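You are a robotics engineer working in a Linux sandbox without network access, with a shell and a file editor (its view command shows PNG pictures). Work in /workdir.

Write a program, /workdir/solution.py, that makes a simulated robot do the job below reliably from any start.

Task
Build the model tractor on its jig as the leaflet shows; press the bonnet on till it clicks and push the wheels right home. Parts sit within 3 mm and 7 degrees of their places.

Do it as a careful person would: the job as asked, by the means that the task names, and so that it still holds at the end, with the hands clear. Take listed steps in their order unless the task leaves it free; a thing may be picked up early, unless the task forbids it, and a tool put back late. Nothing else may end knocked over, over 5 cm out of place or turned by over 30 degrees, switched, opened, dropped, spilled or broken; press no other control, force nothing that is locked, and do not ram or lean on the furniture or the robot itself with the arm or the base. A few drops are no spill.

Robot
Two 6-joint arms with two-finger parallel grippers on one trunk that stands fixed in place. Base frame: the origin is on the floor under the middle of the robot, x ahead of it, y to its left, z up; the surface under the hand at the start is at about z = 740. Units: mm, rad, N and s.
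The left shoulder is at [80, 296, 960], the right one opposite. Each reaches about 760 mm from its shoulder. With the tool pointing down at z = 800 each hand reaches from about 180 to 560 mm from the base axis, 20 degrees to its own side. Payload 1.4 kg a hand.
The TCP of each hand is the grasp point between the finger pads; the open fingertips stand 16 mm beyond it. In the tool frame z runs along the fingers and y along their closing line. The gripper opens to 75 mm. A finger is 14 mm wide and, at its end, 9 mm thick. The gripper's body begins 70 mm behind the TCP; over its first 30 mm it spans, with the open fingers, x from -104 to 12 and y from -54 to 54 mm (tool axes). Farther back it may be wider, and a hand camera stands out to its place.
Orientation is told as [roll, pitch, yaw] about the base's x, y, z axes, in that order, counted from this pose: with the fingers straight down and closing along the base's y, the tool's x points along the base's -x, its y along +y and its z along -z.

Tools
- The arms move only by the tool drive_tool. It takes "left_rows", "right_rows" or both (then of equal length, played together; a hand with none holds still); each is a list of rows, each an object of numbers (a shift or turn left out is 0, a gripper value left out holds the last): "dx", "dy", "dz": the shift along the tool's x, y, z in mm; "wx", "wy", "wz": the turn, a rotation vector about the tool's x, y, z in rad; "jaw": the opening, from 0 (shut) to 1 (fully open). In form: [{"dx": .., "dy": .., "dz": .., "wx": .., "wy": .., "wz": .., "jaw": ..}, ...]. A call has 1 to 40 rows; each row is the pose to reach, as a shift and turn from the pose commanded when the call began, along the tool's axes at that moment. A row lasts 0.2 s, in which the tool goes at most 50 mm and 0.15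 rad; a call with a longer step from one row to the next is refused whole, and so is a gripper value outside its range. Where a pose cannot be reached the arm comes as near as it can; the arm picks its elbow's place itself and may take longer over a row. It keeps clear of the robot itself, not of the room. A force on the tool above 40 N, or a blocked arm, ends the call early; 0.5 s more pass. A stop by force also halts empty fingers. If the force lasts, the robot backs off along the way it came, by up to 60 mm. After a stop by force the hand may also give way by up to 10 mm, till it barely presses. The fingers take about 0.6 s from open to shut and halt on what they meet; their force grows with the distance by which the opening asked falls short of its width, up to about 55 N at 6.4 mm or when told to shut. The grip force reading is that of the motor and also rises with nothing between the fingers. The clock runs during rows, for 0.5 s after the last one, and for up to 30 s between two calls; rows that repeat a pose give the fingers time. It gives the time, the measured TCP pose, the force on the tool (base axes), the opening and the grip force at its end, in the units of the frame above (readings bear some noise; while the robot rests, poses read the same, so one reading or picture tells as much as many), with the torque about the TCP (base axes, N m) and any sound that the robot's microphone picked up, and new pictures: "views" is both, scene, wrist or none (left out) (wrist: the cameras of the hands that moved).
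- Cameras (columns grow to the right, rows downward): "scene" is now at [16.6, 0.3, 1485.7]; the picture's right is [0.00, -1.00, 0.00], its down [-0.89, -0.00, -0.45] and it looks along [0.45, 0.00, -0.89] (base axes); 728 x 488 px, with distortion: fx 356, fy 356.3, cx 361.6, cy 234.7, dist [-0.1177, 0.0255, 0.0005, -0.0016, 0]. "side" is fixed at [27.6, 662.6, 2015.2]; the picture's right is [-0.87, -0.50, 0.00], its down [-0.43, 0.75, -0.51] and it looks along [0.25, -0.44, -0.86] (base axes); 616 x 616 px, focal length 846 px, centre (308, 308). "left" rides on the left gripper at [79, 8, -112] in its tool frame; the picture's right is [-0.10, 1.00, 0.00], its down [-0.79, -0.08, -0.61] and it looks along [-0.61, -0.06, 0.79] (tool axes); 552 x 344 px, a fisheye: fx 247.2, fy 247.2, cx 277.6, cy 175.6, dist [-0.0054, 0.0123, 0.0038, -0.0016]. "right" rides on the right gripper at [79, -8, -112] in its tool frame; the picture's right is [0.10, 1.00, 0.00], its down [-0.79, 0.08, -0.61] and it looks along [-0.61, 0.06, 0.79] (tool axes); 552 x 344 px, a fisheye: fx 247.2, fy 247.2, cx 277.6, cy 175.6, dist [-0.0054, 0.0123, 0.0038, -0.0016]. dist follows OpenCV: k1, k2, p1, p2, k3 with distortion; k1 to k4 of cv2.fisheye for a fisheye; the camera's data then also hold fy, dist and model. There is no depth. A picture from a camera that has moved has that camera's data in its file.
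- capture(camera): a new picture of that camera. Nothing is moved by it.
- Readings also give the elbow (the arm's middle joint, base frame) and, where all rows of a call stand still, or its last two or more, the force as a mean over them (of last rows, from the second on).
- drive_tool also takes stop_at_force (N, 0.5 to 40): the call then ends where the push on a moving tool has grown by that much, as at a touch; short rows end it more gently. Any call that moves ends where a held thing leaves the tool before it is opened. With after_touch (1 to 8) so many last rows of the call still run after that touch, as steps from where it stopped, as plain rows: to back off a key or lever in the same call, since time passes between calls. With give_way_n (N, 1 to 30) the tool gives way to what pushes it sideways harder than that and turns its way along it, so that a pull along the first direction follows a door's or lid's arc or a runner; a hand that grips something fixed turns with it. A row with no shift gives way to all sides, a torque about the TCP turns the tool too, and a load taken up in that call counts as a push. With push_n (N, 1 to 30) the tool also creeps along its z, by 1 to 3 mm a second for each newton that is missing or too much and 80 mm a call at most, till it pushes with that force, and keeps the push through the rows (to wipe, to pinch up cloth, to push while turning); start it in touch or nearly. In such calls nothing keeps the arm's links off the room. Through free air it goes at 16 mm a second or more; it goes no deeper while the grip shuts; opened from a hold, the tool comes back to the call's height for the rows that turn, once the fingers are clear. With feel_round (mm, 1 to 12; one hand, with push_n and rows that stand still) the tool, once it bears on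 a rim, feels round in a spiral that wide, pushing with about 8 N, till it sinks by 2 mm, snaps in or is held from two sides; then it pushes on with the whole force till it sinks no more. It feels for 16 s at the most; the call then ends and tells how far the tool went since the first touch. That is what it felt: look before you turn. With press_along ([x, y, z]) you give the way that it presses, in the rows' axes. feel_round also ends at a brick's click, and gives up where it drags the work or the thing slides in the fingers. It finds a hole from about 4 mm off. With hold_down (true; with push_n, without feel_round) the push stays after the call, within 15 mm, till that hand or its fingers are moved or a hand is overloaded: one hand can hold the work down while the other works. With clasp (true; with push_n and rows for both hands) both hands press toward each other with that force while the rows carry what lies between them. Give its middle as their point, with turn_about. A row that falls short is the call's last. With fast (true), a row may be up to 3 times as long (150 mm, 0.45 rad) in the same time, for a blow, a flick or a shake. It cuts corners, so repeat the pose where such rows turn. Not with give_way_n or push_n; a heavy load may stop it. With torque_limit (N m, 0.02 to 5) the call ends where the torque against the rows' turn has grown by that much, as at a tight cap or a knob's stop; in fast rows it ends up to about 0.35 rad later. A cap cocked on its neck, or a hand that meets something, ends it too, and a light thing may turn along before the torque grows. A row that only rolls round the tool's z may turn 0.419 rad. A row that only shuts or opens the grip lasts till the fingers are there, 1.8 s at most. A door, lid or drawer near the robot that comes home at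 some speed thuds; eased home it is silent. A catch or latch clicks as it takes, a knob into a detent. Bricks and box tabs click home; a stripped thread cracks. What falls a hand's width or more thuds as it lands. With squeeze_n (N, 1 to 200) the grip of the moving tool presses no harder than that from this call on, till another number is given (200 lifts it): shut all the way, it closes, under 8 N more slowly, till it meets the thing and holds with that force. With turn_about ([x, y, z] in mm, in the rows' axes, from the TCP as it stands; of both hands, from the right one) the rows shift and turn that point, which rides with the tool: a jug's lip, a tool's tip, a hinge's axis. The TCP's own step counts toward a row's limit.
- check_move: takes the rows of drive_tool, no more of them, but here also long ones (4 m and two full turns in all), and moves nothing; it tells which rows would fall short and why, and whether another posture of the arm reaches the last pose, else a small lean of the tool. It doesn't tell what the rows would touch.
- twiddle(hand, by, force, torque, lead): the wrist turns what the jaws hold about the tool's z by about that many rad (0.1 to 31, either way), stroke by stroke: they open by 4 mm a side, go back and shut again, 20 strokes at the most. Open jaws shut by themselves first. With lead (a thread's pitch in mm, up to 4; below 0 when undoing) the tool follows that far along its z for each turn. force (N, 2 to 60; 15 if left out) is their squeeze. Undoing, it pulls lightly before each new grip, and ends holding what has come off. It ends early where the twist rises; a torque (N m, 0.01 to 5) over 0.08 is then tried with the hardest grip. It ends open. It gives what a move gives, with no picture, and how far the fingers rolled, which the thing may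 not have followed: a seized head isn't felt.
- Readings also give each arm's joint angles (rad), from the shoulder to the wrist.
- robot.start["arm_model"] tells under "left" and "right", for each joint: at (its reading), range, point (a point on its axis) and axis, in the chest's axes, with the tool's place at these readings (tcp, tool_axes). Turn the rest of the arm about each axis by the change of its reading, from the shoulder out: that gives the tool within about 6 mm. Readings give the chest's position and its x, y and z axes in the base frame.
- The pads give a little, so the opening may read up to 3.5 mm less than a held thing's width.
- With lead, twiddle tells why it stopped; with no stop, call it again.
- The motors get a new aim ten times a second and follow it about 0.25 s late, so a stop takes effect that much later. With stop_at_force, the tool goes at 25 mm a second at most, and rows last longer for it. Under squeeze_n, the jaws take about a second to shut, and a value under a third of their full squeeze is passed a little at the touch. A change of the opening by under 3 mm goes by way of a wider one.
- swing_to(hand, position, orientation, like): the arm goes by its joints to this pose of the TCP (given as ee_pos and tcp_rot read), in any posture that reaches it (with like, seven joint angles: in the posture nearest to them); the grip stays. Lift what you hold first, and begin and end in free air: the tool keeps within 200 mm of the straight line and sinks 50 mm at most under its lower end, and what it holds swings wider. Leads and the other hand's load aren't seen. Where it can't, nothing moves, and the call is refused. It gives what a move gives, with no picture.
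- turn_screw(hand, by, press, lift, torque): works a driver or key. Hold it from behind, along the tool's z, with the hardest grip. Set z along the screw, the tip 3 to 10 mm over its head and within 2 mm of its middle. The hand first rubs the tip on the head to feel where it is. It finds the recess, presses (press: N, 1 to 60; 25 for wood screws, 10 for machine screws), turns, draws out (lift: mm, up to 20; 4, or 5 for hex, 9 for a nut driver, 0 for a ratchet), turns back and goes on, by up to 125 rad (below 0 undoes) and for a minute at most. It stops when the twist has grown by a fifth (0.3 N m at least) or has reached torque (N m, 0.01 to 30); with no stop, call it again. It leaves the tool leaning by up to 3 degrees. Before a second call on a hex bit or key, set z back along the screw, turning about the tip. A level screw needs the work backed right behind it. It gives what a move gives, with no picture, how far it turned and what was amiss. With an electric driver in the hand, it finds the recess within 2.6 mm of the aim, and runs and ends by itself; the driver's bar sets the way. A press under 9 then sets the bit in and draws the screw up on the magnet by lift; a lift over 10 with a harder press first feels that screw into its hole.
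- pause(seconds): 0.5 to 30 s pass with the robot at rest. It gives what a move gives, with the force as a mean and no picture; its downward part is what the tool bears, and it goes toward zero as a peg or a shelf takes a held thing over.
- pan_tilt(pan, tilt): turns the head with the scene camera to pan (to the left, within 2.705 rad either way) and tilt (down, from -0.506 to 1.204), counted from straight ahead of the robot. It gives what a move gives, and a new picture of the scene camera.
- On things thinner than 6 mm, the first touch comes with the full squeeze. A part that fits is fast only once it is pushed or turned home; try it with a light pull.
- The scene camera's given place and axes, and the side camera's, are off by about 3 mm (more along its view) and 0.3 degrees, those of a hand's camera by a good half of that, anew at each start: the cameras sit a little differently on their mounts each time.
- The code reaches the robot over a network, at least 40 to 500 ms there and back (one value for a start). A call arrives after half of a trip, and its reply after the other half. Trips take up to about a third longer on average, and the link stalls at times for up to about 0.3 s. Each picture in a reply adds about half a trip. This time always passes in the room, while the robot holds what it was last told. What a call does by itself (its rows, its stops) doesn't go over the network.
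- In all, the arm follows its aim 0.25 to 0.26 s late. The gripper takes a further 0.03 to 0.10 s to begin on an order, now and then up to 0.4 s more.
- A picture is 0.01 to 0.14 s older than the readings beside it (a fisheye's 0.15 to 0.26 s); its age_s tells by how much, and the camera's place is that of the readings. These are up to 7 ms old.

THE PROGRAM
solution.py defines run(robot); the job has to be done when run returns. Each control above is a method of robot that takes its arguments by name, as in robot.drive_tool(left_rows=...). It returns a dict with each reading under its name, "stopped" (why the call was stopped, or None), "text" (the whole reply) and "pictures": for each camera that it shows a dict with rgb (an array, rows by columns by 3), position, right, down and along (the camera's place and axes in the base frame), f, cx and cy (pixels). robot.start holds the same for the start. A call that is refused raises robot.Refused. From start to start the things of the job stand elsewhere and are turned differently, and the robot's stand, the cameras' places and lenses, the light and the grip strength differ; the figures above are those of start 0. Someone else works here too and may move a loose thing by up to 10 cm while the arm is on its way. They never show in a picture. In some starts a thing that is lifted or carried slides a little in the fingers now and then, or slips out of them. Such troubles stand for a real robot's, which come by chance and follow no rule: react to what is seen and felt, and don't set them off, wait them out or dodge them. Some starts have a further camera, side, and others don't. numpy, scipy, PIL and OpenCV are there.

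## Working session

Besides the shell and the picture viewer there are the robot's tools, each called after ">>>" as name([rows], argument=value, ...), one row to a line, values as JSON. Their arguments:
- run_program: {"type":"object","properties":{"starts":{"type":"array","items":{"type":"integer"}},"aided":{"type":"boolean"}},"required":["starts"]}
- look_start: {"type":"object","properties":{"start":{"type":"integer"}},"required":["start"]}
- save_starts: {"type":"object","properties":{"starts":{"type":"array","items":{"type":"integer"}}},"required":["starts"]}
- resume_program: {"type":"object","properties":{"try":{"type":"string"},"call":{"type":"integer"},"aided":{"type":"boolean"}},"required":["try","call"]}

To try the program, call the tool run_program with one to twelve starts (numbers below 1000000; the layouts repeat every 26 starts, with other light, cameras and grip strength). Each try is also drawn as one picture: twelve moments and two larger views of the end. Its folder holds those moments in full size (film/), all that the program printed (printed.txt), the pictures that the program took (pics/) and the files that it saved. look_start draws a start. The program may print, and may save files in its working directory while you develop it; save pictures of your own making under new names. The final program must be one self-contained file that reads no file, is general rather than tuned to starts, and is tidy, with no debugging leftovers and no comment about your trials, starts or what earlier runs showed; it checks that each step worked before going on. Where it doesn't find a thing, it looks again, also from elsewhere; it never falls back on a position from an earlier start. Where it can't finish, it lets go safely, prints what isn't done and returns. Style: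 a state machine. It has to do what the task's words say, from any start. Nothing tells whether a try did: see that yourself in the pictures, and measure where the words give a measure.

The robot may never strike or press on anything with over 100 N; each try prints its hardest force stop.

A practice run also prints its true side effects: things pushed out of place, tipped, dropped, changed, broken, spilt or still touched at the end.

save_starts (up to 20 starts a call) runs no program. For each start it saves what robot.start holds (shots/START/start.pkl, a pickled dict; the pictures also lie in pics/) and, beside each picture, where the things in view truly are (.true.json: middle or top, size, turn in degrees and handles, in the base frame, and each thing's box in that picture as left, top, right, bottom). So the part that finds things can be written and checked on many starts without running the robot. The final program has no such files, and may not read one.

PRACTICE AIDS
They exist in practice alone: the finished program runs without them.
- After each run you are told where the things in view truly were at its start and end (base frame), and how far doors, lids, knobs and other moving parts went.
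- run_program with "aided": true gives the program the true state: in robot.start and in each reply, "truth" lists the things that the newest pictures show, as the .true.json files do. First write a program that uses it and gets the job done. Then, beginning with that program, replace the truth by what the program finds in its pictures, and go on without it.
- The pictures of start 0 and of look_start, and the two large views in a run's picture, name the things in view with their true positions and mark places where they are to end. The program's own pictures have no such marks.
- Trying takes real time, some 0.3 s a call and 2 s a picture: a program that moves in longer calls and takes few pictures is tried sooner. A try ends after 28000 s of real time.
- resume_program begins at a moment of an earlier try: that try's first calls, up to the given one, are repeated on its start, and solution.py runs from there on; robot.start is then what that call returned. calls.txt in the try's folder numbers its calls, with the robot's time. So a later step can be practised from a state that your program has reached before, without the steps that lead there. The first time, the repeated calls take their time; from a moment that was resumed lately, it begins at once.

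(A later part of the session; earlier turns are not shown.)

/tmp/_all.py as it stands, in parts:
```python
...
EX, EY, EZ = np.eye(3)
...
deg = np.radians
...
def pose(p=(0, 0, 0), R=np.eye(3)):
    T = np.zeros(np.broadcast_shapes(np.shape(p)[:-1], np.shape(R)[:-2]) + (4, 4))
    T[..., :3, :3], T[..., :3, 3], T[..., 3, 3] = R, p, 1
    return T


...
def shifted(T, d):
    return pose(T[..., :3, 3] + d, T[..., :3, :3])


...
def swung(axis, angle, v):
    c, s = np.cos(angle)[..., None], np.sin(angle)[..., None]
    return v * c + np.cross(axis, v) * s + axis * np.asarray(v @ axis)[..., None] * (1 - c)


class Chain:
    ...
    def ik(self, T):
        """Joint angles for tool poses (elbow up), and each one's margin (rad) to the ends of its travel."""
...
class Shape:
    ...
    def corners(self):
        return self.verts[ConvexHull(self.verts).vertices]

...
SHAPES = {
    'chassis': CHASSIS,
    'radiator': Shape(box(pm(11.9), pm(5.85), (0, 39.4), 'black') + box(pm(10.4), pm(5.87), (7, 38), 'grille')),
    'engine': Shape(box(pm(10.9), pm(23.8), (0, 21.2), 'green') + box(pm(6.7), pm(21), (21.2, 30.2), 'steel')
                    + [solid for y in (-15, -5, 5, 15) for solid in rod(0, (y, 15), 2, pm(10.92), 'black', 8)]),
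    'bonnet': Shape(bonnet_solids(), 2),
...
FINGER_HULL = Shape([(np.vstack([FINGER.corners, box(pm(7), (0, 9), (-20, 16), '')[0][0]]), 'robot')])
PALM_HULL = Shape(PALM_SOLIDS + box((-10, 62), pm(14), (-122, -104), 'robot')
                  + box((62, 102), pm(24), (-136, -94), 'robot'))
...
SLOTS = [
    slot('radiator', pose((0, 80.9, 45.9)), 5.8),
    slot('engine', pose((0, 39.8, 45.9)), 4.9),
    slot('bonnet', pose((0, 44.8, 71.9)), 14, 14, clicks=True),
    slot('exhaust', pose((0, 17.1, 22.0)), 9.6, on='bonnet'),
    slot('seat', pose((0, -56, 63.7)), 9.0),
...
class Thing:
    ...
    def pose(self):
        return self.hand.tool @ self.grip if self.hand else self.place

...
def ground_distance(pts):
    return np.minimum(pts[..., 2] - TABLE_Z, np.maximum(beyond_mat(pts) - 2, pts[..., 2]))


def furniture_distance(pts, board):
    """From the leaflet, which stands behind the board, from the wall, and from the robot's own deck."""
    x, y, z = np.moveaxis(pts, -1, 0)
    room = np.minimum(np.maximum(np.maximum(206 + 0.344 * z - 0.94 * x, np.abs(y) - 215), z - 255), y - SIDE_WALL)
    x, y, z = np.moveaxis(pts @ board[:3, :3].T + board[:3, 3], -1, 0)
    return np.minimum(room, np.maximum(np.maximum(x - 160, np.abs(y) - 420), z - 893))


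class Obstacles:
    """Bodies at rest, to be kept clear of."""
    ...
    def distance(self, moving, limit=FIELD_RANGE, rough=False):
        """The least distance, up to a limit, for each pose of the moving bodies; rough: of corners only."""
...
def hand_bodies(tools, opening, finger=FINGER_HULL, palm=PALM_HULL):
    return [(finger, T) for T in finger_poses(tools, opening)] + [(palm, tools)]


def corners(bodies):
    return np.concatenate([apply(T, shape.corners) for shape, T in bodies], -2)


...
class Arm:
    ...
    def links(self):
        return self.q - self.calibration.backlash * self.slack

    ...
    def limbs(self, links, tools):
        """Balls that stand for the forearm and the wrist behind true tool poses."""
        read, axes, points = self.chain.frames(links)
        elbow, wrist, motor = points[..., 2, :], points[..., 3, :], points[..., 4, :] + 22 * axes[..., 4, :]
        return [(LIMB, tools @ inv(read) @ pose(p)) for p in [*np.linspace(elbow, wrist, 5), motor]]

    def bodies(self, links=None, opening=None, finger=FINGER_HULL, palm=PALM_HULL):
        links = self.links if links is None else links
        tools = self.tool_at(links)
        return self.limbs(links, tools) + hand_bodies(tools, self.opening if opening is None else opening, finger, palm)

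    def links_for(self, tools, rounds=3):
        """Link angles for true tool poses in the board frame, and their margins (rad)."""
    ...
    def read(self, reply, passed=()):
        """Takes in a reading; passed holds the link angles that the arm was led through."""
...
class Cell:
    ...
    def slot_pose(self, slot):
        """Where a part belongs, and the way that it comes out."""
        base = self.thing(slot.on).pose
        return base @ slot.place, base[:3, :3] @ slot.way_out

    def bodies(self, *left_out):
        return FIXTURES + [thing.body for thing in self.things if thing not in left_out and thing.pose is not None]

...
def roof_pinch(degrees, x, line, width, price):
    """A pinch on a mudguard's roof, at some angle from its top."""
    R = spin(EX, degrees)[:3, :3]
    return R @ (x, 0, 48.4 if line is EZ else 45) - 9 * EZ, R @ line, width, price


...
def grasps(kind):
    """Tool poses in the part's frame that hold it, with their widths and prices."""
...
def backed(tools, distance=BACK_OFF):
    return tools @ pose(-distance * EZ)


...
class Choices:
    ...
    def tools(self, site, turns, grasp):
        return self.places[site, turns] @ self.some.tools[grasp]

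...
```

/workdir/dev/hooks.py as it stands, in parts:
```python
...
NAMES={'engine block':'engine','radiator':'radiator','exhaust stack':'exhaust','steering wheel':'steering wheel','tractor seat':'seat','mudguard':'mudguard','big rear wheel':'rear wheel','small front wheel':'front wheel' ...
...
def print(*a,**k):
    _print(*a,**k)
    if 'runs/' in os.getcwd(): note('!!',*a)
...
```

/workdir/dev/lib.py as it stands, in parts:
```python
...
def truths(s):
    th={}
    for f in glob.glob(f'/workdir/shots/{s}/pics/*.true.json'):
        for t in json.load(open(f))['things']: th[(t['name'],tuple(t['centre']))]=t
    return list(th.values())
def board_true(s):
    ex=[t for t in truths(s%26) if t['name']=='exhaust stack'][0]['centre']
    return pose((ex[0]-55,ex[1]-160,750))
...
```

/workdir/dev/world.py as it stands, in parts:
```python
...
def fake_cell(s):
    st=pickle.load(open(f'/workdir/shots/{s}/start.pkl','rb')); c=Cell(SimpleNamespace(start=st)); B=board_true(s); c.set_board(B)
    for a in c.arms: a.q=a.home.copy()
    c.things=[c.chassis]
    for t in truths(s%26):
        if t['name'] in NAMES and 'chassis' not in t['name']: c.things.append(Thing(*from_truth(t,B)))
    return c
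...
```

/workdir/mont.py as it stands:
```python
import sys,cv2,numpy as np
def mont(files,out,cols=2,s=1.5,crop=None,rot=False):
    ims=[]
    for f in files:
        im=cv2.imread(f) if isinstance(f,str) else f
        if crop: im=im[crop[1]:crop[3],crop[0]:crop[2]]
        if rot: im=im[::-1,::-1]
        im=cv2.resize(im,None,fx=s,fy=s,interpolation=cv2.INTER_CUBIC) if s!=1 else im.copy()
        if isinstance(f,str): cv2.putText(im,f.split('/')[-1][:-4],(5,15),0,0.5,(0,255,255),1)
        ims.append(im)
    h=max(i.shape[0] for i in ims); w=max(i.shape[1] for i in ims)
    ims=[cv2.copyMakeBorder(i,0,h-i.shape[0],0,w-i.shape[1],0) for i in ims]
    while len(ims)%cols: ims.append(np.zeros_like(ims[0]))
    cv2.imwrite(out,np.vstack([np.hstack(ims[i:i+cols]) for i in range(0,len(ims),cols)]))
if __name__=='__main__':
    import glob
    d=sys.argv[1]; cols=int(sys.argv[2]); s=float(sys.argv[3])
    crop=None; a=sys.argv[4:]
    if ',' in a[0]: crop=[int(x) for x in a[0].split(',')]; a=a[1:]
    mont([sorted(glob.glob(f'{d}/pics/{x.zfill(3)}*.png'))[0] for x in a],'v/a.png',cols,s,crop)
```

View /workdir/start0/pics/000_scene.png

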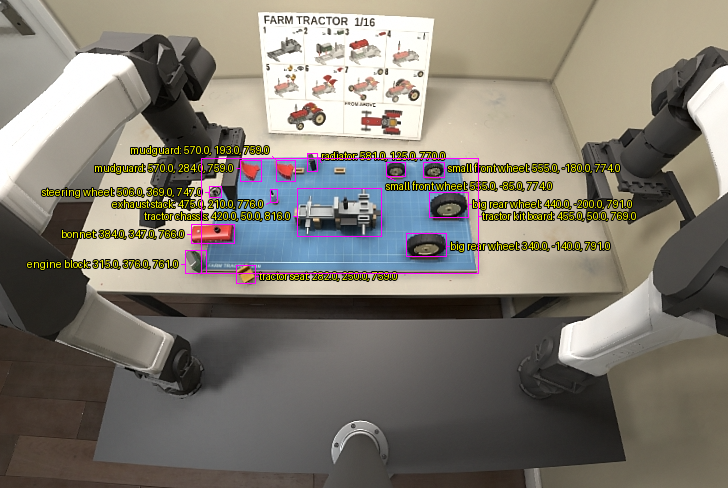

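```bash
cd /workdir; cat src/40_shape.py src/50_sight.py
```

```text
# ----------------------------------------------------------------------------------------------
# Shapes: unions of painted convex solids, with their edges, surfaces and distance fields
# ----------------------------------------------------------------------------------------------
def box(xs, ys, zs, paint):
    return [(np.array([(x, y, z) for x in xs for y in ys for z in zs], float), paint)]


def pm(half, middle=0.0):
    return middle - half, middle + half


def rod(axis, middle, radius, ends, paint, sides=20):
    """A cylinder (or cone, with two radii) along axis 0, 1 or 2; middle gives the two other coordinates."""
    a = (np.arange(sides) + 0.5) * 2 * np.pi / sides
    radii = np.broadcast_to(radius, 2) * (1 + 3.3 / sides ** 2)
    rings = [np.insert(middle + r * np.stack([np.cos(a), np.sin(a)], 1), axis, end, 1) for r, end in zip(radii, ends)]
    return [(np.vstack(rings), paint)]


def prism(axis, outline, ends, paint):
    return [(np.vstack([np.insert(np.array(outline, float), axis, end, 1) for end in ends]), paint)]


def loft(sections, paint):
    """Solids between neighbouring sections, each a list of points."""
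    return [(np.array([*a, *b], float), paint) for a, b in zip(sections, sections[1:])]


def pocket(x, y, half_x, half_y, wall, zs, paint):
    """Four walls round an opening."""
    walls = []
    for s in (-1, 1):
        walls += box((x + s * half_x, x + s * (half_x + wall)), pm(half_y + wall, y), zs, paint)
        walls += box(pm(half_x, x), (y + s * half_y, y + s * (half_y + wall)), zs, paint)
    return walls


def moved(solids, T):
    return [(apply(T, v), paint) for v, paint in solids]


def both_sides(solids, axis=0):
    return solids + [(v * (1 - 2 * np.eye(3)[axis]), paint) for v, paint in solids]


class Shape:
    def __init__(self, solids, spacing=1.6):
        self.solids, self.spacing = solids, spacing
        self.paints = [paint for _, paint in solids]
        self.verts = np.vstack([v for v, _ in solids])
        self.lo, self.hi = self.verts.min(0), self.verts.max(0)
        self.middle = (self.lo + self.hi) / 2
        self.radius = np.linalg.norm(self.verts - self.middle, axis=1).max()
        planes, self.creases, self.faces, first = [], [], [], 0
        for i, (v, _) in enumerate(solids):
            hull = ConvexHull(v)
            same = np.abs(hull.equations[:, None] - hull.equations).max(-1) < 1e-4
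            face = same.argmax(1)
            planes.append(hull.equations[np.unique(face)])
            for t, others in enumerate(hull.neighbors):
                for o in others[(others > t) & (face[others] != face[t])]:
                    a, b = np.intersect1d(hull.simplices[t], hull.simplices[o]) + first
                    self.creases.append((a, b, hull.equations[t, :3], hull.equations[o, :3], i))
            for f in np.unique(face):
                n, ring = hull.equations[f, :3], np.unique(hull.simplices[face == f])
                d = v[ring] - v[ring].mean(0)
                self.faces.append((ring[np.argsort(angle_about(n, d[0], d))] + first, n, i))
            first += len(v)
        self.starts = np.cumsum([0] + [len(p) for p in planes[:-1]])
        self.planes = np.vstack(planes).astype(np.float32)

    def depths(self, pts):
        """How far each point lies outside each solid."""
        return np.maximum.reduceat(self.planes[:, :3] @ pts.T.astype(np.float32) + self.planes[:, 3:], self.starts).T

    def hits(self, eye, dirs):
        """For rays from one point: the multiple of each direction at which it enters the shape, and the solid."""
        reach, solid = np.full(len(dirs), np.inf), np.zeros(len(dirs), int)
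        u = unit(dirs)
        off = self.middle - eye
        close = np.nonzero(off @ off - (u @ off) ** 2 < self.radius ** 2)[0]
        out = (self.planes[:, :3] @ eye + self.planes[:, 3]).astype(np.float32)[:, None]
        for i in range(0, len(close), 1500):
            some = close[i:i + 1500]
            rate = self.planes[:, :3] @ dirs[some].T.astype(np.float32)
            rate[np.abs(rate) < 1e-9] = 1e-9
            t = -out / rate
            enter = np.maximum.reduceat(np.where(rate < 0, t, -np.inf), self.starts)
            leave = np.minimum.reduceat(np.where(rate > 0, t, np.inf), self.starts)
            enter[(enter > leave) | (enter < 0)] = np.inf
            reach[some], solid[some] = enter.min(0), enter.argmin(0)
        return reach, solid

    def paints_met(self, eye, dirs):
        reach, solid = self.hits(eye, dirs)
        return np.where(np.isfinite(reach), np.array(self.paints)[solid], '')

    @cached_property
    def edges(self):
        """Points on the edges that can show: place, direction, the two faces' normals, sharpness and solid."""
        rows = []
        for a, b, n1, n2, i in self.creases:
            count = max(1, round(size(self.verts[a] - self.verts[b]) / self.spacing))
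            rows += [(a, b, i, (k + 0.5) / count, *n1, *n2) for k in range(count)]
        rows = np.array(rows)
        (a, b, solid), share, n1, n2 = rows[:, :3].T.astype(int), rows[:, 3:4], rows[:, 4:7], rows[:, 7:]
        p = self.verts[a] * (1 - share) + self.verts[b] * share
        kind = np.unique(self.paints, return_inverse=True)[1]
        cosine = (n1 * n2).sum(1, keepdims=True)
        over1, over2 = unit(n1 - cosine * n2), unit(n2 - cosine * n1)
        beside = [self.depths(p + 0.3 * d - 0.15 * n) for d, n in ((over1, n2), (over2, n1))]
        alike = (kind[solid][:, None] == kind) & (solid[:, None] != np.arange(len(kind)))
        seam = (beside[0] < 0) & alike, (beside[1] < 0) & alike
        covered = (self.depths(p + 0.25 * unit(n1 + n2)) < 0).any(1)
        buried = (self.depths(p + 0.1 * (n1 - over1)) < 0).any(1) & (self.depths(p + 0.1 * (n2 - over2)) < 0).any(1)
        keep = ~buried & (covered | ~(seam[0].any(1) | seam[1].any(1)))
        return SimpleNamespace(p=p[keep], t=unit(self.verts[b] - self.verts[a])[keep], n1=n1[keep], n2=n2[keep],
                               sharp=cosine[keep, 0] < 0.75, solid=solid[keep], ends=(a[keep], b[keep], share[keep]))

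    @cached_property
    def corners(self):
        return self.verts[ConvexHull(self.verts).vertices]

    @cached_property
    def skin(self):
        """Points spread over the outer surface."""
        pts = [self.verts]
        step = max(3.0, self.radius / 12)
        for a, b, *_ in self.creases:
            pts.append(np.linspace(self.verts[a], self.verts[b], 2 + int(size(self.verts[a] - self.verts[b]) / step)))
        for ring, _, _ in self.faces:
            rim, middle = self.verts[ring], self.verts[ring].mean(0)
            rim = np.vstack([np.linspace(a, b, 2 + int(size(a - b) / step)) for a, b in zip(rim, np.roll(rim, 1, 0))])
            pts += [middle + k * (rim - middle) for k in np.arange(0, 1, step / np.abs(rim - middle).max())]
        pts = np.vstack(pts)
        pts = pts[np.unique(np.round(pts / step), axis=0, return_index=True)[1]]
        return pts[self.depths(pts).min(1) > -0.5]

    @cached_property
    def field(self):
        step = max(1.0, self.radius / 60)
        origin = self.lo - FIELD_RANGE
        count = np.ceil((self.hi - self.lo + 2 * FIELD_RANGE) / step).astype(int) + 1
        depth = np.full(count, 9.0, np.float32)
        for (v, _), planes in zip(self.solids, np.split(self.planes, self.starts[1:])):
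            lo, hi = (np.round((c - origin) / step).astype(int) for c in (v.min(0) - 3 * step, v.max(0) + 4 * step))
            x, y, z = np.ix_(*[(origin[i] + step * np.arange(lo[i], hi[i])).astype(np.float32) for i in range(3)])
            d = reduce(np.maximum, (a * x + b * y + c * z + e for a, b, c, e in planes))
            part = depth[lo[0]:hi[0], lo[1]:hi[1], lo[2]:hi[2]]
            np.minimum(part, d, out=part)
        outer = ndimage.distance_transform_edt(depth > 0.6 * step) * step
        return origin, step, np.where(depth < 2 * step, depth, outer).astype(np.float32)

    def outside(self, pts):
        """Distance of points (in the shape's frame) from the box round it."""
        return size(np.maximum(np.maximum(self.lo - pts, pts - self.hi), 0))

    def nearness(self, poses, pts, limit):
        """For each pose of a set of points, its least distance from the shape, up to a limit."""
        origin, step, values = self.field
        M = (np.dstack([poses[:, :3, :3], poses[:, :3, 3] - self.middle]) / step).astype(np.float32)
        at = M @ np.vstack([pts.T, np.ones(len(pts))]).astype(np.float32)
        half = ((self.hi - self.middle + limit) / step).astype(np.float32)
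        i, j = np.nonzero((np.abs(at[:, 0]) < half[0]) & (np.abs(at[:, 1]) < half[1]) & (np.abs(at[:, 2]) < half[2]))
        least = np.full(len(poses), limit)
        if len(i):
            d = ndimage.map_coordinates(values, (at[i, :, j] + (self.middle - origin) / step).T, order=1, mode='nearest')
            first = np.nonzero(np.diff(i, prepend=-1))[0]
            least[i[first]] = np.minimum(np.minimum.reduceat(d, first), limit)
        return least
# ----------------------------------------------------------------------------------------------
# Pictures, and fitting a shape's edges to them. A body is a pair of a shape and its pose.
# ----------------------------------------------------------------------------------------------
MAT_COLOUR = np.array([85.0, 122.0, 158.0])

# With the white balance set by the mat: the ends and the width of each paint's streak of chroma, and its brightness.
PAINTS = {
    'mat': (-0.245 - 0.135j, -0.30 - 0.165j, 0.015, 35, 180),
    'line': (-0.25 - 0.14j, 0j, 0.015, 120, 300),
    'table': (0.035 + 0.028j, 0.08 + 0.065j, 0.012, 110, 300),
    'floor': (0j, 0.22 + 0.09j, 0.03, 0, 130),
    'wood': (0.1 + 0.07j, 0.3 + 0.2j, 0.03, 18, 200),
    'red': (0.24 + 0.01j, 1.05 + 0.03j, 0.05, 20, 230),
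    'yellow': (0.2 + 0.26j, 0.58 + 0.44j, 0.06, 45, 240),
    'green': (-0.04 + 0.085j, -0.19 + 0.01j, 0.03, 16, 130),
    'cream': (-0.02 + 0.03j, 0.16 + 0.16j, 0.03, 55, 240),
    'black': (-0.15 - 0.09j, 0.04 + 0.03j, 0.02, 0, 100),
    'grille': (-0.18 - 0.11j, 0.07 + 0.05j, 0.02, 0, 150),
    'grey': (-0.07 - 0.04j, 0.02 + 0.02j, 0.015, 45, 300),
    'steel': (-0.19 - 0.11j, 0.08 + 0.05j, 0.02, 55, 400),
}
PAINTS['hole'] = PAINTS['robot'] = PAINTS['black']


def likeness(colours, paint):
    """How well colours suit a paint, from 0 to 1."""
    start, end, width, dark, light = PAINTS[paint]
    level = colours.mean(-1) + 10
    along = (colours @ np.exp(2j * np.pi / 3 * np.arange(3)) / (1.5 * level) - start) * abs(end - start) / (end - start)
    off = np.maximum(np.abs(along - np.clip(along.real, 0, abs(end - start))) - width, 0) / (0.012 + 0.9 / level)
    beyond = np.log(level / np.clip(level, dark + 10, light + 10)) / 0.12
    return np.exp(-0.5 * np.minimum(off ** 2 + beyond ** 2, 50))


def reach_along(bodies, eye, dirs):
    """How far each ray from the eye gets before it meets one of the bodies."""
    reach = np.full(len(dirs), np.inf)
    for shape, T in bodies:
        reach = np.minimum(reach, shape.hits(apply(inv(T), eye), dirs @ T[:3, :3])[0])
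    return reach


def in_frame(lens, pts, border):
    """Pixels of points given in camera axes, and whether the picture holds them."""
    uv = lens.project(pts)
    inside = (uv > border).all(-1) & (uv < (lens.width - border, lens.height - border)).all(-1) & (pts[..., 2] > 0)
    return uv, inside & (size(uv - lens.c) < (268 - border if lens.fisheye else 380))


def white_balance(rgb, otherwise):
    mat = rgb[::2, ::2][mat_mask(rgb)[::2, ::2]]
    return MAT_COLOUR / np.median(mat, 0) if len(mat) > 1000 else otherwise


class View:
    """A picture, the pose of its camera, and the bodies of the robot as they were then."""

    def __init__(self, picture, cam, robot, balance, trust=1.0):
        self.rgb, self.lens, self.cam, self.robot = picture['rgb'], Lens(picture), cam, robot
        self.balance, self.trust, self.eye = balance, trust, cam[:3, 3]

    def pixels(self, pts, border=4):
        return in_frame(self.lens, apply(inv(self.cam), pts), border)

    def sees(self, pts, others):
        d = pts - self.eye
        return self.pixels(pts)[1] & (reach_along([*self.robot, *others], self.eye, unit(d)) > size(d) - 1)

    def colours(self, uv):
        """Balanced colours at a grid of pixels."""
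        found = cv2.remap(self.rgb, uv.astype(np.float32), None, cv2.INTER_CUBIC, borderMode=cv2.BORDER_REPLICATE)
        return found * self.balance

    def steps(self, uv, normals, span, sides):
        """Places (px along each normal) and odds of the likeliest steps in colour between the paints of two sides."""
        ts = np.arange(-span - 1.5, span + 1.51, 0.5)
        at, along = uv[:, None] + normals[:, None] * ts[:, None], (normals[:, ::-1] * [0.8, -0.8])[:, None]
        profile = sum(self.colours(at + k * along) for k in (-1, 0, 1)) / 3
        tone = 14 * np.sqrt(profile + 25)
        slope = size(tone[:, 2:] - tone[:, :-2])
        before, here, after = slope[:, 1:-3], slope[:, 2:-2], slope[:, 3:-1]
        places = ts[3:-3] + 0.25 * (before - after) / np.minimum(before - 2 * here + after, -1e-6)
        odds = np.clip((here - 3.5) / 24, 0, 1) * (here > before) * (here >= after)
        for paints, facing, colours in zip(sides, sides[::-1], (profile[:, :-6], profile[:, 6:])):
            for paint in set(paints) | set(facing) - {''}:
                if paint:
                    mine, beside = paints == paint, (paints == '') & (facing == paint)
                    odds[mine] *= 0.15 + 0.85 * likeness(colours[mine], paint)
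                    odds[beside] *= 1 - 0.75 * likeness(colours[beside], paint)
        best = np.argsort(-odds, 1)[:, :4]
        return np.take_along_axis(places, best, 1), np.take_along_axis(odds, best, 1)

    def trace(self, shape, T, others, doubt):
        """For the edges that show: slopes (px) for a nudge of the pose, steps found within doubt (mm), and weights."""
        edges, eye = shape.edges, apply(inv(T), self.eye)
        d = edges.p - eye
        a, b = (edges.n1 * unit(d)).sum(1), (edges.n2 * unit(d)).sum(1)
        some = np.nonzero((a * b < 0) | (edges.sharp & (np.maximum(a, b) < -0.12)))[0]
        some = some[self.sees(apply(T, edges.p[some]), others)]
        some = some[shape.hits(eye, unit(d[some]))[0] > size(d[some]) - 0.8]
        if len(some) < 4:
            return np.zeros((0, 6)), np.zeros((0, 4)), np.zeros((0, 4)), np.zeros(0)
        pts = apply(T, edges.p[some])
        uv = self.pixels(pts)[0]
        slopes = np.stack([self.pixels(pts + 0.01 * e)[0] - uv for e in np.eye(3)], -1) * 100
        along = np.einsum('nij,nj->ni', slopes, edges.t[some] @ T[:3, :3].T)
        normals = unit(along)[:, ::-1] * [1, -1]
        J = np.einsum('ni,nij->nj', normals, slopes)
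        aside = (1.5 * J / (J * J).sum(1, keepdims=True)) @ T[:3, :3]
        sides = [shape.paints_met(eye, d[some] + k * aside) for k in (-1, 1)]
        span = np.clip(np.ceil(doubt * np.median(size(J))), 3, 16)
        weights = np.minimum(size(along) * shape.spacing / 2, 1) * np.where(sides[0] == sides[1], 0.5, 1)
        weights *= np.where((np.array(shape.paints)[edges.solid[some]] == 'steel') & edges.sharp[some], 0.3, 1)
        return np.hstack([J, np.cross(pts - T[:3, 3], J)]), *self.steps(uv, normals, span, sides), weights


def leeway(shift, degrees):
    """The information that stands for so much doubt about a pose."""
    return np.diag(np.r_[np.broadcast_to(shift, 3), deg(np.broadcast_to(degrees, 3))] ** -2.0)


SCATTER = np.random.default_rng(0).normal(size=(24, 6)) * (np.arange(24) > 0)[:, None]


def fit_edges(shape, guess, views, others, prior):
    """The pose near a guess that suits the views, with its covariance and the share of its edges found."""
    spread = np.linalg.cholesky(np.linalg.inv(prior))
    T, nudges = guess, SCATTER @ spread.T
    wide = 2.5 * (size(spread[:3]).max() + shape.radius * size(spread[3:]).max() / 2)
    for doubt, widths in ((wide, (2.5, 2.0, 1.5, 1.2, 1.0, 1.0)), (0, (1.2, 1.0, 0.8, 0.8))):
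        traces = [view.trace(shape, T, others, doubt) for view in views]
        J, places, odds, lengths = map(np.concatenate, zip(*traces))
        weights = np.concatenate([trace[3] * view.trust / (1 + trace[3].sum() / 60) for view, trace in zip(views, traces)])
        squares = (J[:, :, None] * J[:, None]).reshape(-1, 36)
        for width in widths:
            misses = places - (nudges @ J.T)[..., None]
            near = odds * np.exp(-0.5 * np.minimum((misses / width) ** 2, 50))
            total, off = near.sum(-1), gap(T, guess) - nudges
            share = weights / (total + 0.15) / width ** 2
            H = prior + ((share * total) @ squares).reshape(-1, 6, 6)
            pull = (share * (near * misses).sum(-1)) @ J + off @ prior
            nudges = nudges + 1.3 * np.linalg.solve(H, pull[..., None])[..., 0]
        best = np.argmax(np.log(total + 0.15) @ weights - ((off @ prior) * off).sum(1) / 2)
        T, nudges = nudged(T, nudges[best]), np.zeros((1, 6))
    return SimpleNamespace(pose=T, doubt=np.linalg.inv(H[0]), length=lengths.sum(),
                           share=(total[0] / (total[0] + 0.15)) @ lengths / (lengths.sum() + 1e-9))
```

```bash
cd /workdir; cat dev/lib.py | head -40; cat > dev/t.py <<'E'
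exec(open('/workdir/dev/world.py').read())
g=grasps('mudguard')
for w in np.unique(g.widths): print(w,(g.widths==w).sum())
k=g.widths==2.6
print(np.round(np.hstack([g.tools[k,:3,3],g.tools[k,:3,2],g.tools[k,:3,1]]),1)[::2])
for s in (2,4,5,10,11):
    c=fake_cell(s)
    for t,tr in zip(c.things[1:],[t for t in truths(s) if t['name'] in NAMES and 'chassis' not in t['name']]):
        if t.kind=='mudguard': print(s,np.round(t.middle),tr.get('tilt'),tr['yaw'],np.round(t.place[:3,:3],1).tolist())
E
export OMP_NUM_THREADS=1 OPENBLAS_NUM_THREADS=1; python3 dev/t.py
```

```text
import glob, json, pickle, os, sys, time
_src = ''.join(open(f).read() + '\n\n' for f in sorted(glob.glob('/workdir/src/*.py')))
open('/tmp/_all.py','w').write(_src)
exec(compile(_src, '/tmp/_all.py', 'exec'))
sys.path.insert(0,'/workdir')
from mont import mont
norm=lambda v:float(np.linalg.norm(v))
np.set_printoptions(precision=2, suppress=True, linewidth=170)
def loadpic(f):
    f=f[:-4] if f.endswith('.png') else f
    d=json.load(open(f+'.json')); d['rgb']=cv2.imread(f+'.png')[:,:,::-1].copy()
    for k in ('position','right','down','along'): d[k]=np.array(d[k])
    return d
def campose(d):
    R=np.stack([d['right'],d['down'],d['along']],1); u,s,vt=np.linalg.svd(R)
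    return pose(d['position'],u@vt)
def save(f,rgb): cv2.imwrite(f,np.clip(rgb,0,255).astype(np.uint8)[:,:,::-1] if rgb.ndim==3 else np.clip(rgb,0,255).astype(np.uint8))
def truths(s):
    th={}
    for f in glob.glob(f'/workdir/shots/{s}/pics/*.true.json'):
        for t in json.load(open(f))['things']: th[(t['name'],tuple(t['centre']))]=t
    return list(th.values())
def board_true(s):
    ex=[t for t in truths(s%26) if t['name']=='exhaust stack'][0]['centre']
    return pose((ex[0]-55,ex[1]-160,750))
def plot(series,w=900,h=220,title=''):
    im=np.full((h,w,3),255,np.uint8); al=np.concatenate([np.asarray(s,float) for s in series]); lo,hi=al.min(),al.max()+1e-9
    cols=[(255,0,0),(0,0,255),(0,150,0),(200,0,200),(0,160,160),(120,120,0)]
    if lo<0<hi: y=int(h-10-(0-lo)/(hi-lo)*(h-20)); cv2.line(im,(0,y),(w,y),(200,200,200))
    for s,c in zip(series,cols):
        p=np.stack([np.linspace(10,w-10,len(s)),h-10-(np.asarray(s)-lo)/(hi-lo)*(h-20)],1).astype(np.int32)
        cv2.polylines(im,[p],False,c,1)
        for q in p: cv2.circle(im,tuple(map(int,q)),2,c,-1)
    cv2.putText(im,f'{title} [{lo:.3g},{hi:.3g}]',(5,15),0,0.5,(0,0,0)); return im
def scatter(sets,w=450,h=260,title=''):
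    im=np.full((h,w,3),255,np.uint8); al=np.concatenate([np.asarray(s,float) for s in sets]); lo,hi=al.min(0),al.max(0)+1e-9
    f=lambda p:(int(10+(p[0]-lo[0])/(hi[0]-lo[0])*(w-20)),int(h-10-(p[1]-lo[1])/(hi[1]-lo[1])*(h-20)))
    for x in range(-100,101,10): cv2.line(im,f((x,lo[1])),f((x,hi[1])),(225,225,225) if x else (150,150,150))
    for y in range(-100,101,5): cv2.line(im,f((lo[0],y)),f((hi[0],y)),(225,225,225) if y else (150,150,150))
    for s,c in zip(sets,[(255,0,0),(0,0,255),(0,150,0),(200,0,200),(0,160,160),(120,120,0)]):
3.6 58
18.4 299
63.8 140
[]
2 [ 46. 116.   9.] 90 3.0 [[-0.0, -1.0, 0.1], [0.0, -0.1, -1.0], [1.0, 0.0, 0.0]]
2 [  64. -221.    9.] 90 -98.0 [[0.0, 0.1, -1.0], [-0.0, 1.0, 0.1], [1.0, 0.0, 0.0]]
4 [132.  60.   9.] 90 -42.0 [[0.0, -0.7, -0.7], [0.0, 0.7, -0.7], [1.0, 0.0, 0.0]]
4 [  70. -180.    9.] 90 -115.0 [[0.0, 0.4, -0.9], [-0.0, 0.9, 0.4], [1.0, 0.0, 0.0]]
5 [ 195. -201.   10.] 104 43.0 [[-0.0, -0.7, 0.7], [0.0, -0.7, -0.7], [1.0, 0.0, 0.0]]
5 [-89.  41.   9.] 90 98.0 [[-0.0, 0.1, 1.0], [-0.0, -1.0, 0.1], [1.0, 0.0, 0.0]]
10 [98. -4.  9.] 90 -103.0 [[0.0, 0.2, -1.0], [-0.0, 1.0, 0.2], [1.0, 0.0, 0.0]]
10 [  34. -150.    9.] 90 166.0 [[-0.0, 1.0, 0.2], [-0.0, -0.2, 1.0], [1.0, 0.0, 0.0]]
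11 [109.  51.   9.] 90 -164.0 [[0.0, 1.0, -0.3], [-0.0, 0.3, 1.0], [1.0, 0.0, 0.0]]
11 [-140.    3.    6.] 109 -108.0 [[0.0, 0.3, -1.0], [-0.0, 1.0, 0.3], [1.0, 0.0, 0.0]]
```

```bash
cd /workdir; cat > dev/t.py <<'E'
exec(open('/workdir/dev/world.py').read())
part=Obstacles([(SHAPES['mudguard'],pose())])
for a in (0,25):
  for x in (10,12,14):
    point,line,width,_=roof_pinch(a,x,EZ,2.6,0)
    for depth in (6,11):
        o=[]
        for y in (line,-line):
          for f in (-EX,):
            R=np.stack([np.cross(y,f),y,f],1); T=pose(point-depth*f,R)[None]
            o.append([part.distance(hand_bodies(T,np.array([width+sp])),6.0)[0] for sp in (8,14,20)]+[part.distance(hand_bodies(backed(T),0),6.0)[0]])
        print(a,x,depth,np.array(o).ravel())
print(FINGER_HULL.corners)
E
export OMP_NUM_THREADS=1 OPENBLAS_NUM_THREADS=1; python3 dev/t.py
```

```text
0 10 6 [-2.1 -1.7 -1.7  6.  -1.7 -1.7 -1.7  6. ]
0 10 11 [-0.4  1.6  2.8  6.  -0.4  1.6  2.8  6. ]
0 12 6 [-1.4  0.1  0.3  6.  -1.4  0.3  0.3  6. ]
0 12 11 [0.5 2.4 4.6 6.  0.5 2.5 4.8 6. ]
0 14 6 [-0.5  1.1  1.9  6.  -0.5  1.5  1.9  6. ]
0 14 11 [1.  3.  5.3 6.  1.  3.1 5.4 6. ]
25 10 6 [-1.7 -1.7 -1.7  6.  -1.7 -1.7 -1.7  6. ]
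25 10 11 [0.1 2.4 2.8 6.  2.3 2.8 2.8 6. ]
25 12 6 [-0.1  0.3  0.3  6.   0.3  0.3  0.3  6. ]
25 12 11 [0.5 2.5 4.8 6.  2.3 4.8 4.8 6. ]
25 14 6 [0.1 1.8 1.9 6.  1.9 1.9 1.9 6. ]
25 14 11 [1.1 3.1 5.5 6.  2.3 5.2 6.  6. ]
[[  -5.4   -0.1   14.5]
 [   5.9   -0.1   14.5]
 [ -17.     0.     2.4]
 [   5.9   24.5  -55.6]
 [   5.9    4.1  -64. ]
 [   5.9   24.5  -64. ]
 [-102.     4.   -64. ]
 [-102.     4.   -54. ]
 [-102.    25.   -64. ]
 [-102.    25.   -54. ]
 [ -76.     4.   -64. ]
 [ -76.    25.   -64. ]
 [ -76.    25.   -54. ]
 [  -7.     0.   -20. ]
 [  -7.     0.    16. ]
 [  -7.     9.    16. ]
 [   7.     0.   -20. ]
 [   7.     0.    16. ]
 [   7.     9.   -20. ]
 [   7.     9.    16. ]]
```

```bash
cd /workdir; grep -n "def symmetries" -A16 src/52_search.py; grep -n "def rests" -A28 src/52_search.py; cat src/20_kinematics.py | sed -n 1,92p
```

```text
15:def symmetries(kind):
16-    return SYMMETRIES.get(kind, pose()[None])
17-
18-
19-def beyond_mat(pts):
20-    return np.maximum(MAT_LO - pts[..., :2], pts[..., :2] - MAT_HI).max(-1)
21-
22-
23-def set_down(shape, T):
24-    """The pose raised or lowered till the shape touches the mat or the table."""
25-    pts = apply(T, shape.skin)
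26-    return shifted(T, EZ * (np.where(beyond_mat(pts) > 0, TABLE_Z, 0) - pts[..., 2]).max(-1)[..., None])
27-
28-
29-@lru_cache
30-def rests(kind):
31-    """The turns in which a part can lie on level ground, each with the angle that it takes to tip it over."""
30:def rests(kind):
31-    """The turns in which a part can lie on level ground, each with the angle that it takes to tip it over."""
32-    shape, found = SHAPES[kind], []
33-    hulls = [ConvexHull(v) for v, _ in shape.solids]
34-    centre = np.average([hull.points.mean(0) for hull in hulls], 0, [hull.volume for hull in hulls])
35-    for plane in np.unique(ConvexHull(shape.corners).equations.round(3), axis=0):
36-        down, height = unit(plane[:3]), -plane[:3] @ centre - plane[3]
37-        R = Rotation.align_vectors([-EZ], [down])[0].as_matrix()
38-        pts = (shape.corners - centre) @ R.T
39-        feet = pts[pts[:, 2] < 0.25 - height, :2]
40-        found.append((np.degrees(np.arctan2(-ConvexHull(feet, qhull_options='QJ').equations[:, 2].max(), height)), R))
41-    kept = []
42-    for steadiness, R in sorted(found, key=lambda rest: -rest[0]):
43-        if steadiness > 3 and all((symmetries(kind)[:, :3, :3] @ other[2] @ R[2]).max() < 0.93 for _, other in kept):
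44-            kept.append((steadiness, R))
45-    return kept
46-
47-
48-@lru_cache
49-def resting_turns(kind):
50-    """Poses about the part's middle: each way to rest, turned round the vertical in steps."""
51-    kept = np.zeros((0, 4, 4))
52-    for T in np.concatenate([turns_about(EZ, 24) @ pose(R=R) for _, R in rests(kind)]):
53-        if np.einsum('nij,sij->ns', kept, T @ symmetries(kind)).max(initial=0) < 2 + 2 * np.cos(deg(11)):
54-            kept = np.concatenate([kept, [T]])
55-    return kept @ pose(-SHAPES[kind].middle)
56-
57-
58-class Patch:
# ----------------------------------------------------------------------------------------------
# Kinematics of one arm (base frame)
# ----------------------------------------------------------------------------------------------
JOINTS = [0, 1, 3, 4, 5, 6]


def read_pose(reply, side):
    return pose(reply[side + '_ee_pos'], Rotation.from_euler('xyz', reply[side + '_tcp_rot']).as_matrix() @ TOOL_DOWN)


def cross_matrix(a):
    return np.array([[0, -a[2], a[1]], [a[2], 0, -a[0]], [-a[1], a[0], 0]])


def angle_about(axis, u, v):
    """The turn about the axis that takes u nearest to v."""
    return np.arctan2(np.cross(u, v) @ axis, (u * v).sum(-1) - (u @ axis) * (v @ axis))


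def swung(axis, angle, v):
    c, s = np.cos(angle)[..., None], np.sin(angle)[..., None]
    return v * c + np.cross(axis, v) * s + axis * np.asarray(v @ axis)[..., None] * (1 - c)


class Chain:
    """Forward and inverse kinematics; joint angles may come in batches."""

    def __init__(self, start, side):
        model = start['arm_model'][side]
        chest = pose(start['chest position'], np.array(start['chest axes'], float).T)
        self.at = np.array(model['at'])[JOINTS]
        self.lo, self.hi = np.array(model['range'])[JOINTS].T
        self.axes = unit(np.array(model['axis'])[JOINTS] @ chest[:3, :3].T)
        self.points = apply(chest, np.array(model['point'])[JOINTS])
        self.tool = chest @ pose(model['tcp'], Rotation.from_matrix(np.array(model['tool_axes']).T).as_matrix())
        self.K = [cross_matrix(a) for a in self.axes]

    def frames(self, q):
        """Tool poses, and the joints' axes and points."""
        q = np.asarray(q, float)
        R, p = np.broadcast_to(np.eye(3), q.shape[:-1] + (3, 3)), np.zeros(q.shape[:-1] + (3,))
        axes, points = [], []
        for i, K in enumerate(self.K):
            axes.append(R @ self.axes[i])
            points.append(R @ self.points[i] + p)
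            a = (q[..., i] - self.at[i])[..., None, None]
            R = R @ (np.eye(3) + np.sin(a) * K + (1 - np.cos(a)) * (K @ K))
            p = points[-1] - R @ self.points[i]
        T = np.zeros(q.shape[:-1] + (4, 4))
        T[..., :3, :3], T[..., :3, 3], T[..., 3, 3] = R @ self.tool[:3, :3], R @ self.tool[:3, 3] + p, 1
        return T, np.stack(axes, -2), np.stack(points, -2)

    def fk(self, q):
        return self.frames(q)[0]

    def fk_jacobian(self, q):
        T, axes, points = self.frames(q)
        J = np.concatenate([np.cross(axes, T[..., None, :3, 3] - points), axes], -1)
        return T, np.swapaxes(J, -1, -2)

    def polish(self, goal, q, rounds=4):
        """Newton steps toward one tool pose."""
        for _ in range(rounds):
            T, J = self.fk_jacobian(q)
            q = q + np.linalg.solve(J, gap(T, goal))
        return q

    def ik(self, T):
        """Joint angles for tool poses (elbow up), and each one's margin (rad) to the ends of its travel."""
        a, P = self.axes, self.points
        wrist = P[5] + a[5] * np.dot(P[4] - P[5], a[5])
        W = T[..., :3, :3] @ apply(inv(self.tool), wrist) + T[..., :3, 3]
        d0 = angle_about(a[0], wrist - P[0], W - P[0])
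        W = P[0] + swung(a[0], -d0, W - P[0])
        roll = swung(a[0], -d0, T[..., :3, :3] @ (self.tool[:3, :3].T @ a[5]))
        side = swung(a[0], -d0, T[..., :3, :3] @ (self.tool[:3, :3].T @ a[4]))
        lean = np.cross(a[4], a[5]) @ a[1]
        d4 = np.sign(lean) * (np.arcsin(np.clip(roll @ a[1], -1, 1)) - np.arcsin(a[5] @ a[1]))
        pitch = angle_about(a[1], swung(a[4], d4, a[5]), roll)
        d5 = angle_about(a[5], a[4], swung(a[4], -d4, swung(a[1], -pitch, side)))
        flat = np.eye(3) - np.outer(a[1], a[1])
        reach = (W - swung(a[1], pitch, wrist - P[3]) - P[1]) @ flat
        upper, fore = (P[2] - P[1]) @ flat, (P[3] - P[2]) @ flat
        cosine = ((reach ** 2).sum(-1) - upper @ upper - fore @ fore) / (2 * size(upper) * size(fore))
        bend = np.arccos(np.clip(cosine, -1, 1))
        d2 = bend - angle_about(a[1], upper, fore)
        d1 = angle_about(a[1], upper + swung(a[1], d2, fore), reach)
        q = self.at + np.stack([d0, d1, d2, pitch - d1 - d2, d4, d5], -1)
        middle = (self.lo + self.hi) / 2
        q = (q - middle + np.pi) % (2 * np.pi) - np.pi + middle
        margin = np.minimum(np.minimum(q - self.lo, self.hi - q).min(-1), 0.5 * (bend - 0.25))
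        return q, np.minimum(margin, np.minimum(1 - cosine, 1 + cosine) * 20)
```

```bash
cd /workdir; cat > dev/t.py <<'E'
exec(open('/workdir/dev/world.py').read())
note=lambda *a:None
c=fake_cell(0); a=c.arms[1]; print(np.degrees(a.chain.lo),np.degrees(a.chain.hi))
# broad family of rear wheel pinches
def family(r,tipdepths):
    rows=[]
    for ang in np.arange(0,360,7.5):
      for rel in np.arange(-70,71,7):
        rad=swung(EX,deg(ang),EZ); f=swung(EX,deg(rel),-rad)
        for y in (EX,-EX):
            R=np.stack([np.cross(y,f),y,f],1)
            for d in tipdepths: rows.append(pose(r*rad-d*f,R))
    return np.array(rows)
for s in map(int,sys.argv[1:]):
    c=fake_cell(s)
    for sl in SLOTS[:-2]:
        t=[t for t in c.things if t.kind==sl.kind and not t.slot][0]; t.slot=sl; t.place=c.slot_pose(sl)[0]
    for sl in SLOTS[-2:]:
      th=[t for t in c.things if t.kind==sl.kind and not t.slot][0]; place,wo=c.slot_pose(sl); ob=Obstacles(c.bodies(th))
      for arm in c.arms:
        o=[]
        for r,d in ((32,11),(35,11),(37,12)):
            tools=place@family(r,[d]); tools=tools[tools[:,2,2]<0.2]; tools=tools[arm.chain.ik(c.board@tools)[1]>0]
            if not len(tools): continue
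            ends=np.stack([tools,backed(tools),shifted(tools,wo*45),shifted(tools,-8*wo)]); links,m=arm.links_for(ends,1)
            bulk=corners(arm.limbs(links[:3],ends[:3])+[(PALM_HULL,ends[:3])])
            k=(m.min(0)>0.06)&(ground_distance(bulk).min((0,2))>5)&(furniture_distance(bulk,c.board).min((0,2))>2); tools=tools[k]
            if not len(tools): o.append('none'); continue
            for sp in (4,8):
                dd=np.min([ob.distance(hand_bodies(p,20.5+sp),12.0) for p in (tools,backed(tools,20))],0); i=dd.argmax()
                o.append('%.1f(%d)'%(dd[i],(dd>2).sum()))
        if o and o[-1]!='none': o.append(str(np.round(np.r_[tools[i,1:3,3]-place[1:3,3]],0))+str(np.round(tools[i,1:3,2],1))+str(np.round(tools[i,1:3,0],1)))
        print(s,c.board[:2,3],sl.name[12],arm.side[0],*o)
      th.slot=sl; th.place=place
E
export OMP_NUM_THREADS=1 OPENBLAS_NUM_THREADS=1; python3 dev/t.py 0 6 8 9 1 > /tmp/a.txt & python3 dev/t.py 18 25 11 3 | tail -n +2 > /tmp/b.txt; wait; cat /tmp/a.txt /tmp/b.txt; python3 - <<'E'
exec(open('/workdir/dev/lib.py').read())
print([(s,*board_true(s)[:2,3].astype(int).tolist()) for s in range(26)])
E
```

```text
[-148.  -88.    2.  -88.    2. -118.] [173. 118. 175.  88. 178. 118.]
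0 [420.  50.] r l -2.1(0) -2.2(0) -2.1(0) -2.0(0) -2.1(0) -2.3(0) [39. 25.][-0.4 -0.9][ 0.9 -0.4]
0 [420.  50.] r r 7.6(6) 6.6(6) 7.2(9) 6.9(9) 8.3(10) 8.3(10) [-41.  20.][ 0.4 -0.9][0.9 0.4]
0 [420.  50.] l l -2.3(0) -2.2(0) -2.6(0) -2.0(0) -2.1(0) -2.3(0) [39. 25.][-0.4 -0.9][ 0.9 -0.4]
0 [420.  50.] l r -2.6(0) -2.6(0) 0.4(0) 0.4(0) 3.0(1) 3.0(1) [-48.   6.][ 0.9 -0.5][-0.5 -0.9]
6 [470. 100.] r l -2.1(0) -2.2(0) -2.1(0) -2.0(0) -2.1(0) -2.3(0) [29. 40.][-0.5 -0.9][-0.9  0.5]
6 [470. 100.] r r -5.8(0) -6.6(0) -5.5(0) -6.4(0) -5.4(0) -5.9(0) [-28.  40.][ 0.8 -0.6][-0.6 -0.8]
6 [470. 100.] l l -2.1(0) -2.2(0) -2.1(0) -2.0(0) -2.1(0) -2.3(0) [39. 25.][-0.4 -0.9][ 0.9 -0.4]
6 [470. 100.] l r -2.6(0) -2.6(0) 0.4(0) 0.4(0) 3.0(1) 3.0(1) [-48.   6.][ 0.9 -0.5][-0.5 -0.9]
8 [370.  50.] r l -2.3(0) -2.2(0) -2.6(0) -2.0(0) -2.1(0) -2.3(0) [39. 25.][-0.4 -0.9][ 0.9 -0.4]
8 [370.  50.] r r 4.2(1) 4.2(1) 6.1(4) 6.1(4) 8.3(4) 8.3(4) [-41.  20.][ 0.4 -0.9][0.9 0.4]
8 [370.  50.] l l -2.3(0) -2.2(0) -2.6(0) -2.0(0) -0.8(0) -0.8(0) [-37.  22.][ 0.1 -1. ][1.  0.1]
8 [370.  50.] l r -2.6(0) -2.6(0) 0.4(0) 0.4(0) 3.0(1) 3.0(1) [-48.   6.][ 0.9 -0.5][-0.5 -0.9]
9 [420.  50.] r l -2.1(0) -2.2(0) -2.1(0) -2.0(0) -2.1(0) -2.3(0) [39. 25.][-0.4 -0.9][ 0.9 -0.4]
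9 [420.  50.] r r 7.6(6) 6.6(6) 7.2(9) 6.9(9) 8.3(10) 8.3(10) [-41.  20.][ 0.4 -0.9][0.9 0.4]
9 [420.  50.] l l -2.3(0) -2.2(0) -2.6(0) -2.0(0) -2.1(0) -2.3(0) [39. 25.][-0.4 -0.9][ 0.9 -0.4]
9 [420.  50.] l r -2.6(0) -2.6(0) 0.4(0) 0.4(0) 3.0(1) 3.0(1) [-48.   6.][ 0.9 -0.5][-0.5 -0.9]
1 [470.   0.] r l -3.3(0) -2.3(0) -2.9(0) -2.4(0) -4.2(0) -2.4(0) [45. 20.][-0.9 -0.5][ 0.5 -0.9]
1 [470.   0.] r r 7.6(6) 6.6(6) 7.2(10) 6.9(10) 8.3(11) 8.3(11) [-41.  20.][ 0.4 -0.9][0.9 0.4]
1 [470.   0.] l l -2.3(0) -2.2(0) -2.6(0) -2.0(0) -2.1(0) -2.3(0) [39. 25.][-0.4 -0.9][ 0.9 -0.4]
1 [470.   0.] l r 9.4(31) 8.6(31) 10.8(35) 10.2(35) 12.0(38) 11.5(38) [-45.  18.][ 0.7 -0.7][0.7 0.7]
18 [520.  50.] r l -5.9(0) -6.4(0) -5.6(0) -4.7(0) -5.8(0) -4.0(0) [17. 39.][-1.  -0.2][ 0.2 -1. ]
18 [520.  50.] r r -6.0(0) -6.6(0) -5.7(0) -6.6(0) -5.5(0) -6.4(0) [-21.  40.][ 0.9 -0.3][-0.3 -0.9]
18 [520.  50.] l l -2.2(0) -2.2(0) -2.2(0) -2.0(0) -2.1(0) -2.3(0) [39. 25.][-0.4 -0.9][ 0.9 -0.4]
18 [520.  50.] l r 9.4(28) 8.6(28) 10.8(31) 10.2(31) 12.0(33) 11.5(33) [-45.  18.][ 0.7 -0.7][0.7 0.7]
25 [520.  50.] r l -5.9(0) -6.4(0) -5.6(0) -4.7(0) -5.8(0) -4.0(0) [17. 39.][-1.  -0.2][ 0.2 -1. ]
25 [520.  50.] r r -6.0(0) -6.6(0) -5.7(0) -6.6(0) -5.5(0) -6.4(0) [-21.  40.][ 0.9 -0.3][-0.3 -0.9]
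25 [520.  50.] l l -2.2(0) -2.2(0) -2.2(0) -2.0(0) -2.1(0) -2.3(0) [39. 25.][-0.4 -0.9][ 0.9 -0.4]
25 [520.  50.] l r 9.4(28) 8.6(28) 10.8(30) 10.2(30) 12.0(33) 11.5(33) [-45.  18.][ 0.7 -0.7][0.7 0.7]
11 [370. 100.] r l -2.1(0) -2.2(0) -2.1(0) -2.0(0) -2.1(0) -2.3(0) [39. 25.][-0.4 -0.9][ 0.9 -0.4]
11 [370. 100.] r r -5.7(0) -5.7(0) -5.4(0) -5.8(0) -5.4(0) -5.5(0) [-9. 48.][ 0.4 -0.9][-0.9 -0.4]
11 [370. 100.] l l 0.0(0) 0.0(0) 2.8(1) 2.8(1) 4.7(2) 4.7(2) [-39.  17.][ 0.2 -1. ][1.  0.2]
11 [370. 100.] l r -2.6(0) -2.6(0) 0.4(0) 0.4(0) 3.0(1) 3.0(1) [-48.   6.][ 0.9 -0.5][-0.5 -0.9]
3 [370. -50.] r l -2.3(0) -2.2(0) -2.6(0) -2.0(0) -2.1(0) -2.3(0) [39. 25.][-0.4 -0.9][ 0.9 -0.4]
3 [370. -50.] r r 7.6(6) 6.6(6) 7.2(10) 6.9(10) 8.3(11) 8.3(11) [-41.  20.][ 0.4 -0.9][0.9 0.4]
3 [370. -50.] l l -2.3(0) -2.2(0) -2.6(0) -2.0(0) -2.1(0) -2.3(0) [39. 25.][-0.4 -0.9][ 0.9 -0.4]
3 [370. -50.] l r 9.4(31) 8.6(31) 10.8(35) 10.2(35) 12.0(38) 11.5(38) [-45.  18.][ 0.7 -0.7][0.7 0.7]
[(0, 420, 50), (1, 470, 0), (2, 420, 0), (3, 370, -50), (4, 420, 0), (5, 420, 0), (6, 470, 100), (7, 420, -100), (8, 370, 50), (9, 420, 50), (10, 470, -50), (11, 370, 100), (12, 420, 0), (13, 470, 0), (14, 420, 0), (15, 470, 50), (16, 470, 0), (17, 470, 100), (18, 520, 50), (19, 420, -50), (20, 370, 100), (21, 370, 0), (22, 420, 50), (23, 420, -100), (24, 470, -50), (25, 520, 50)]
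```

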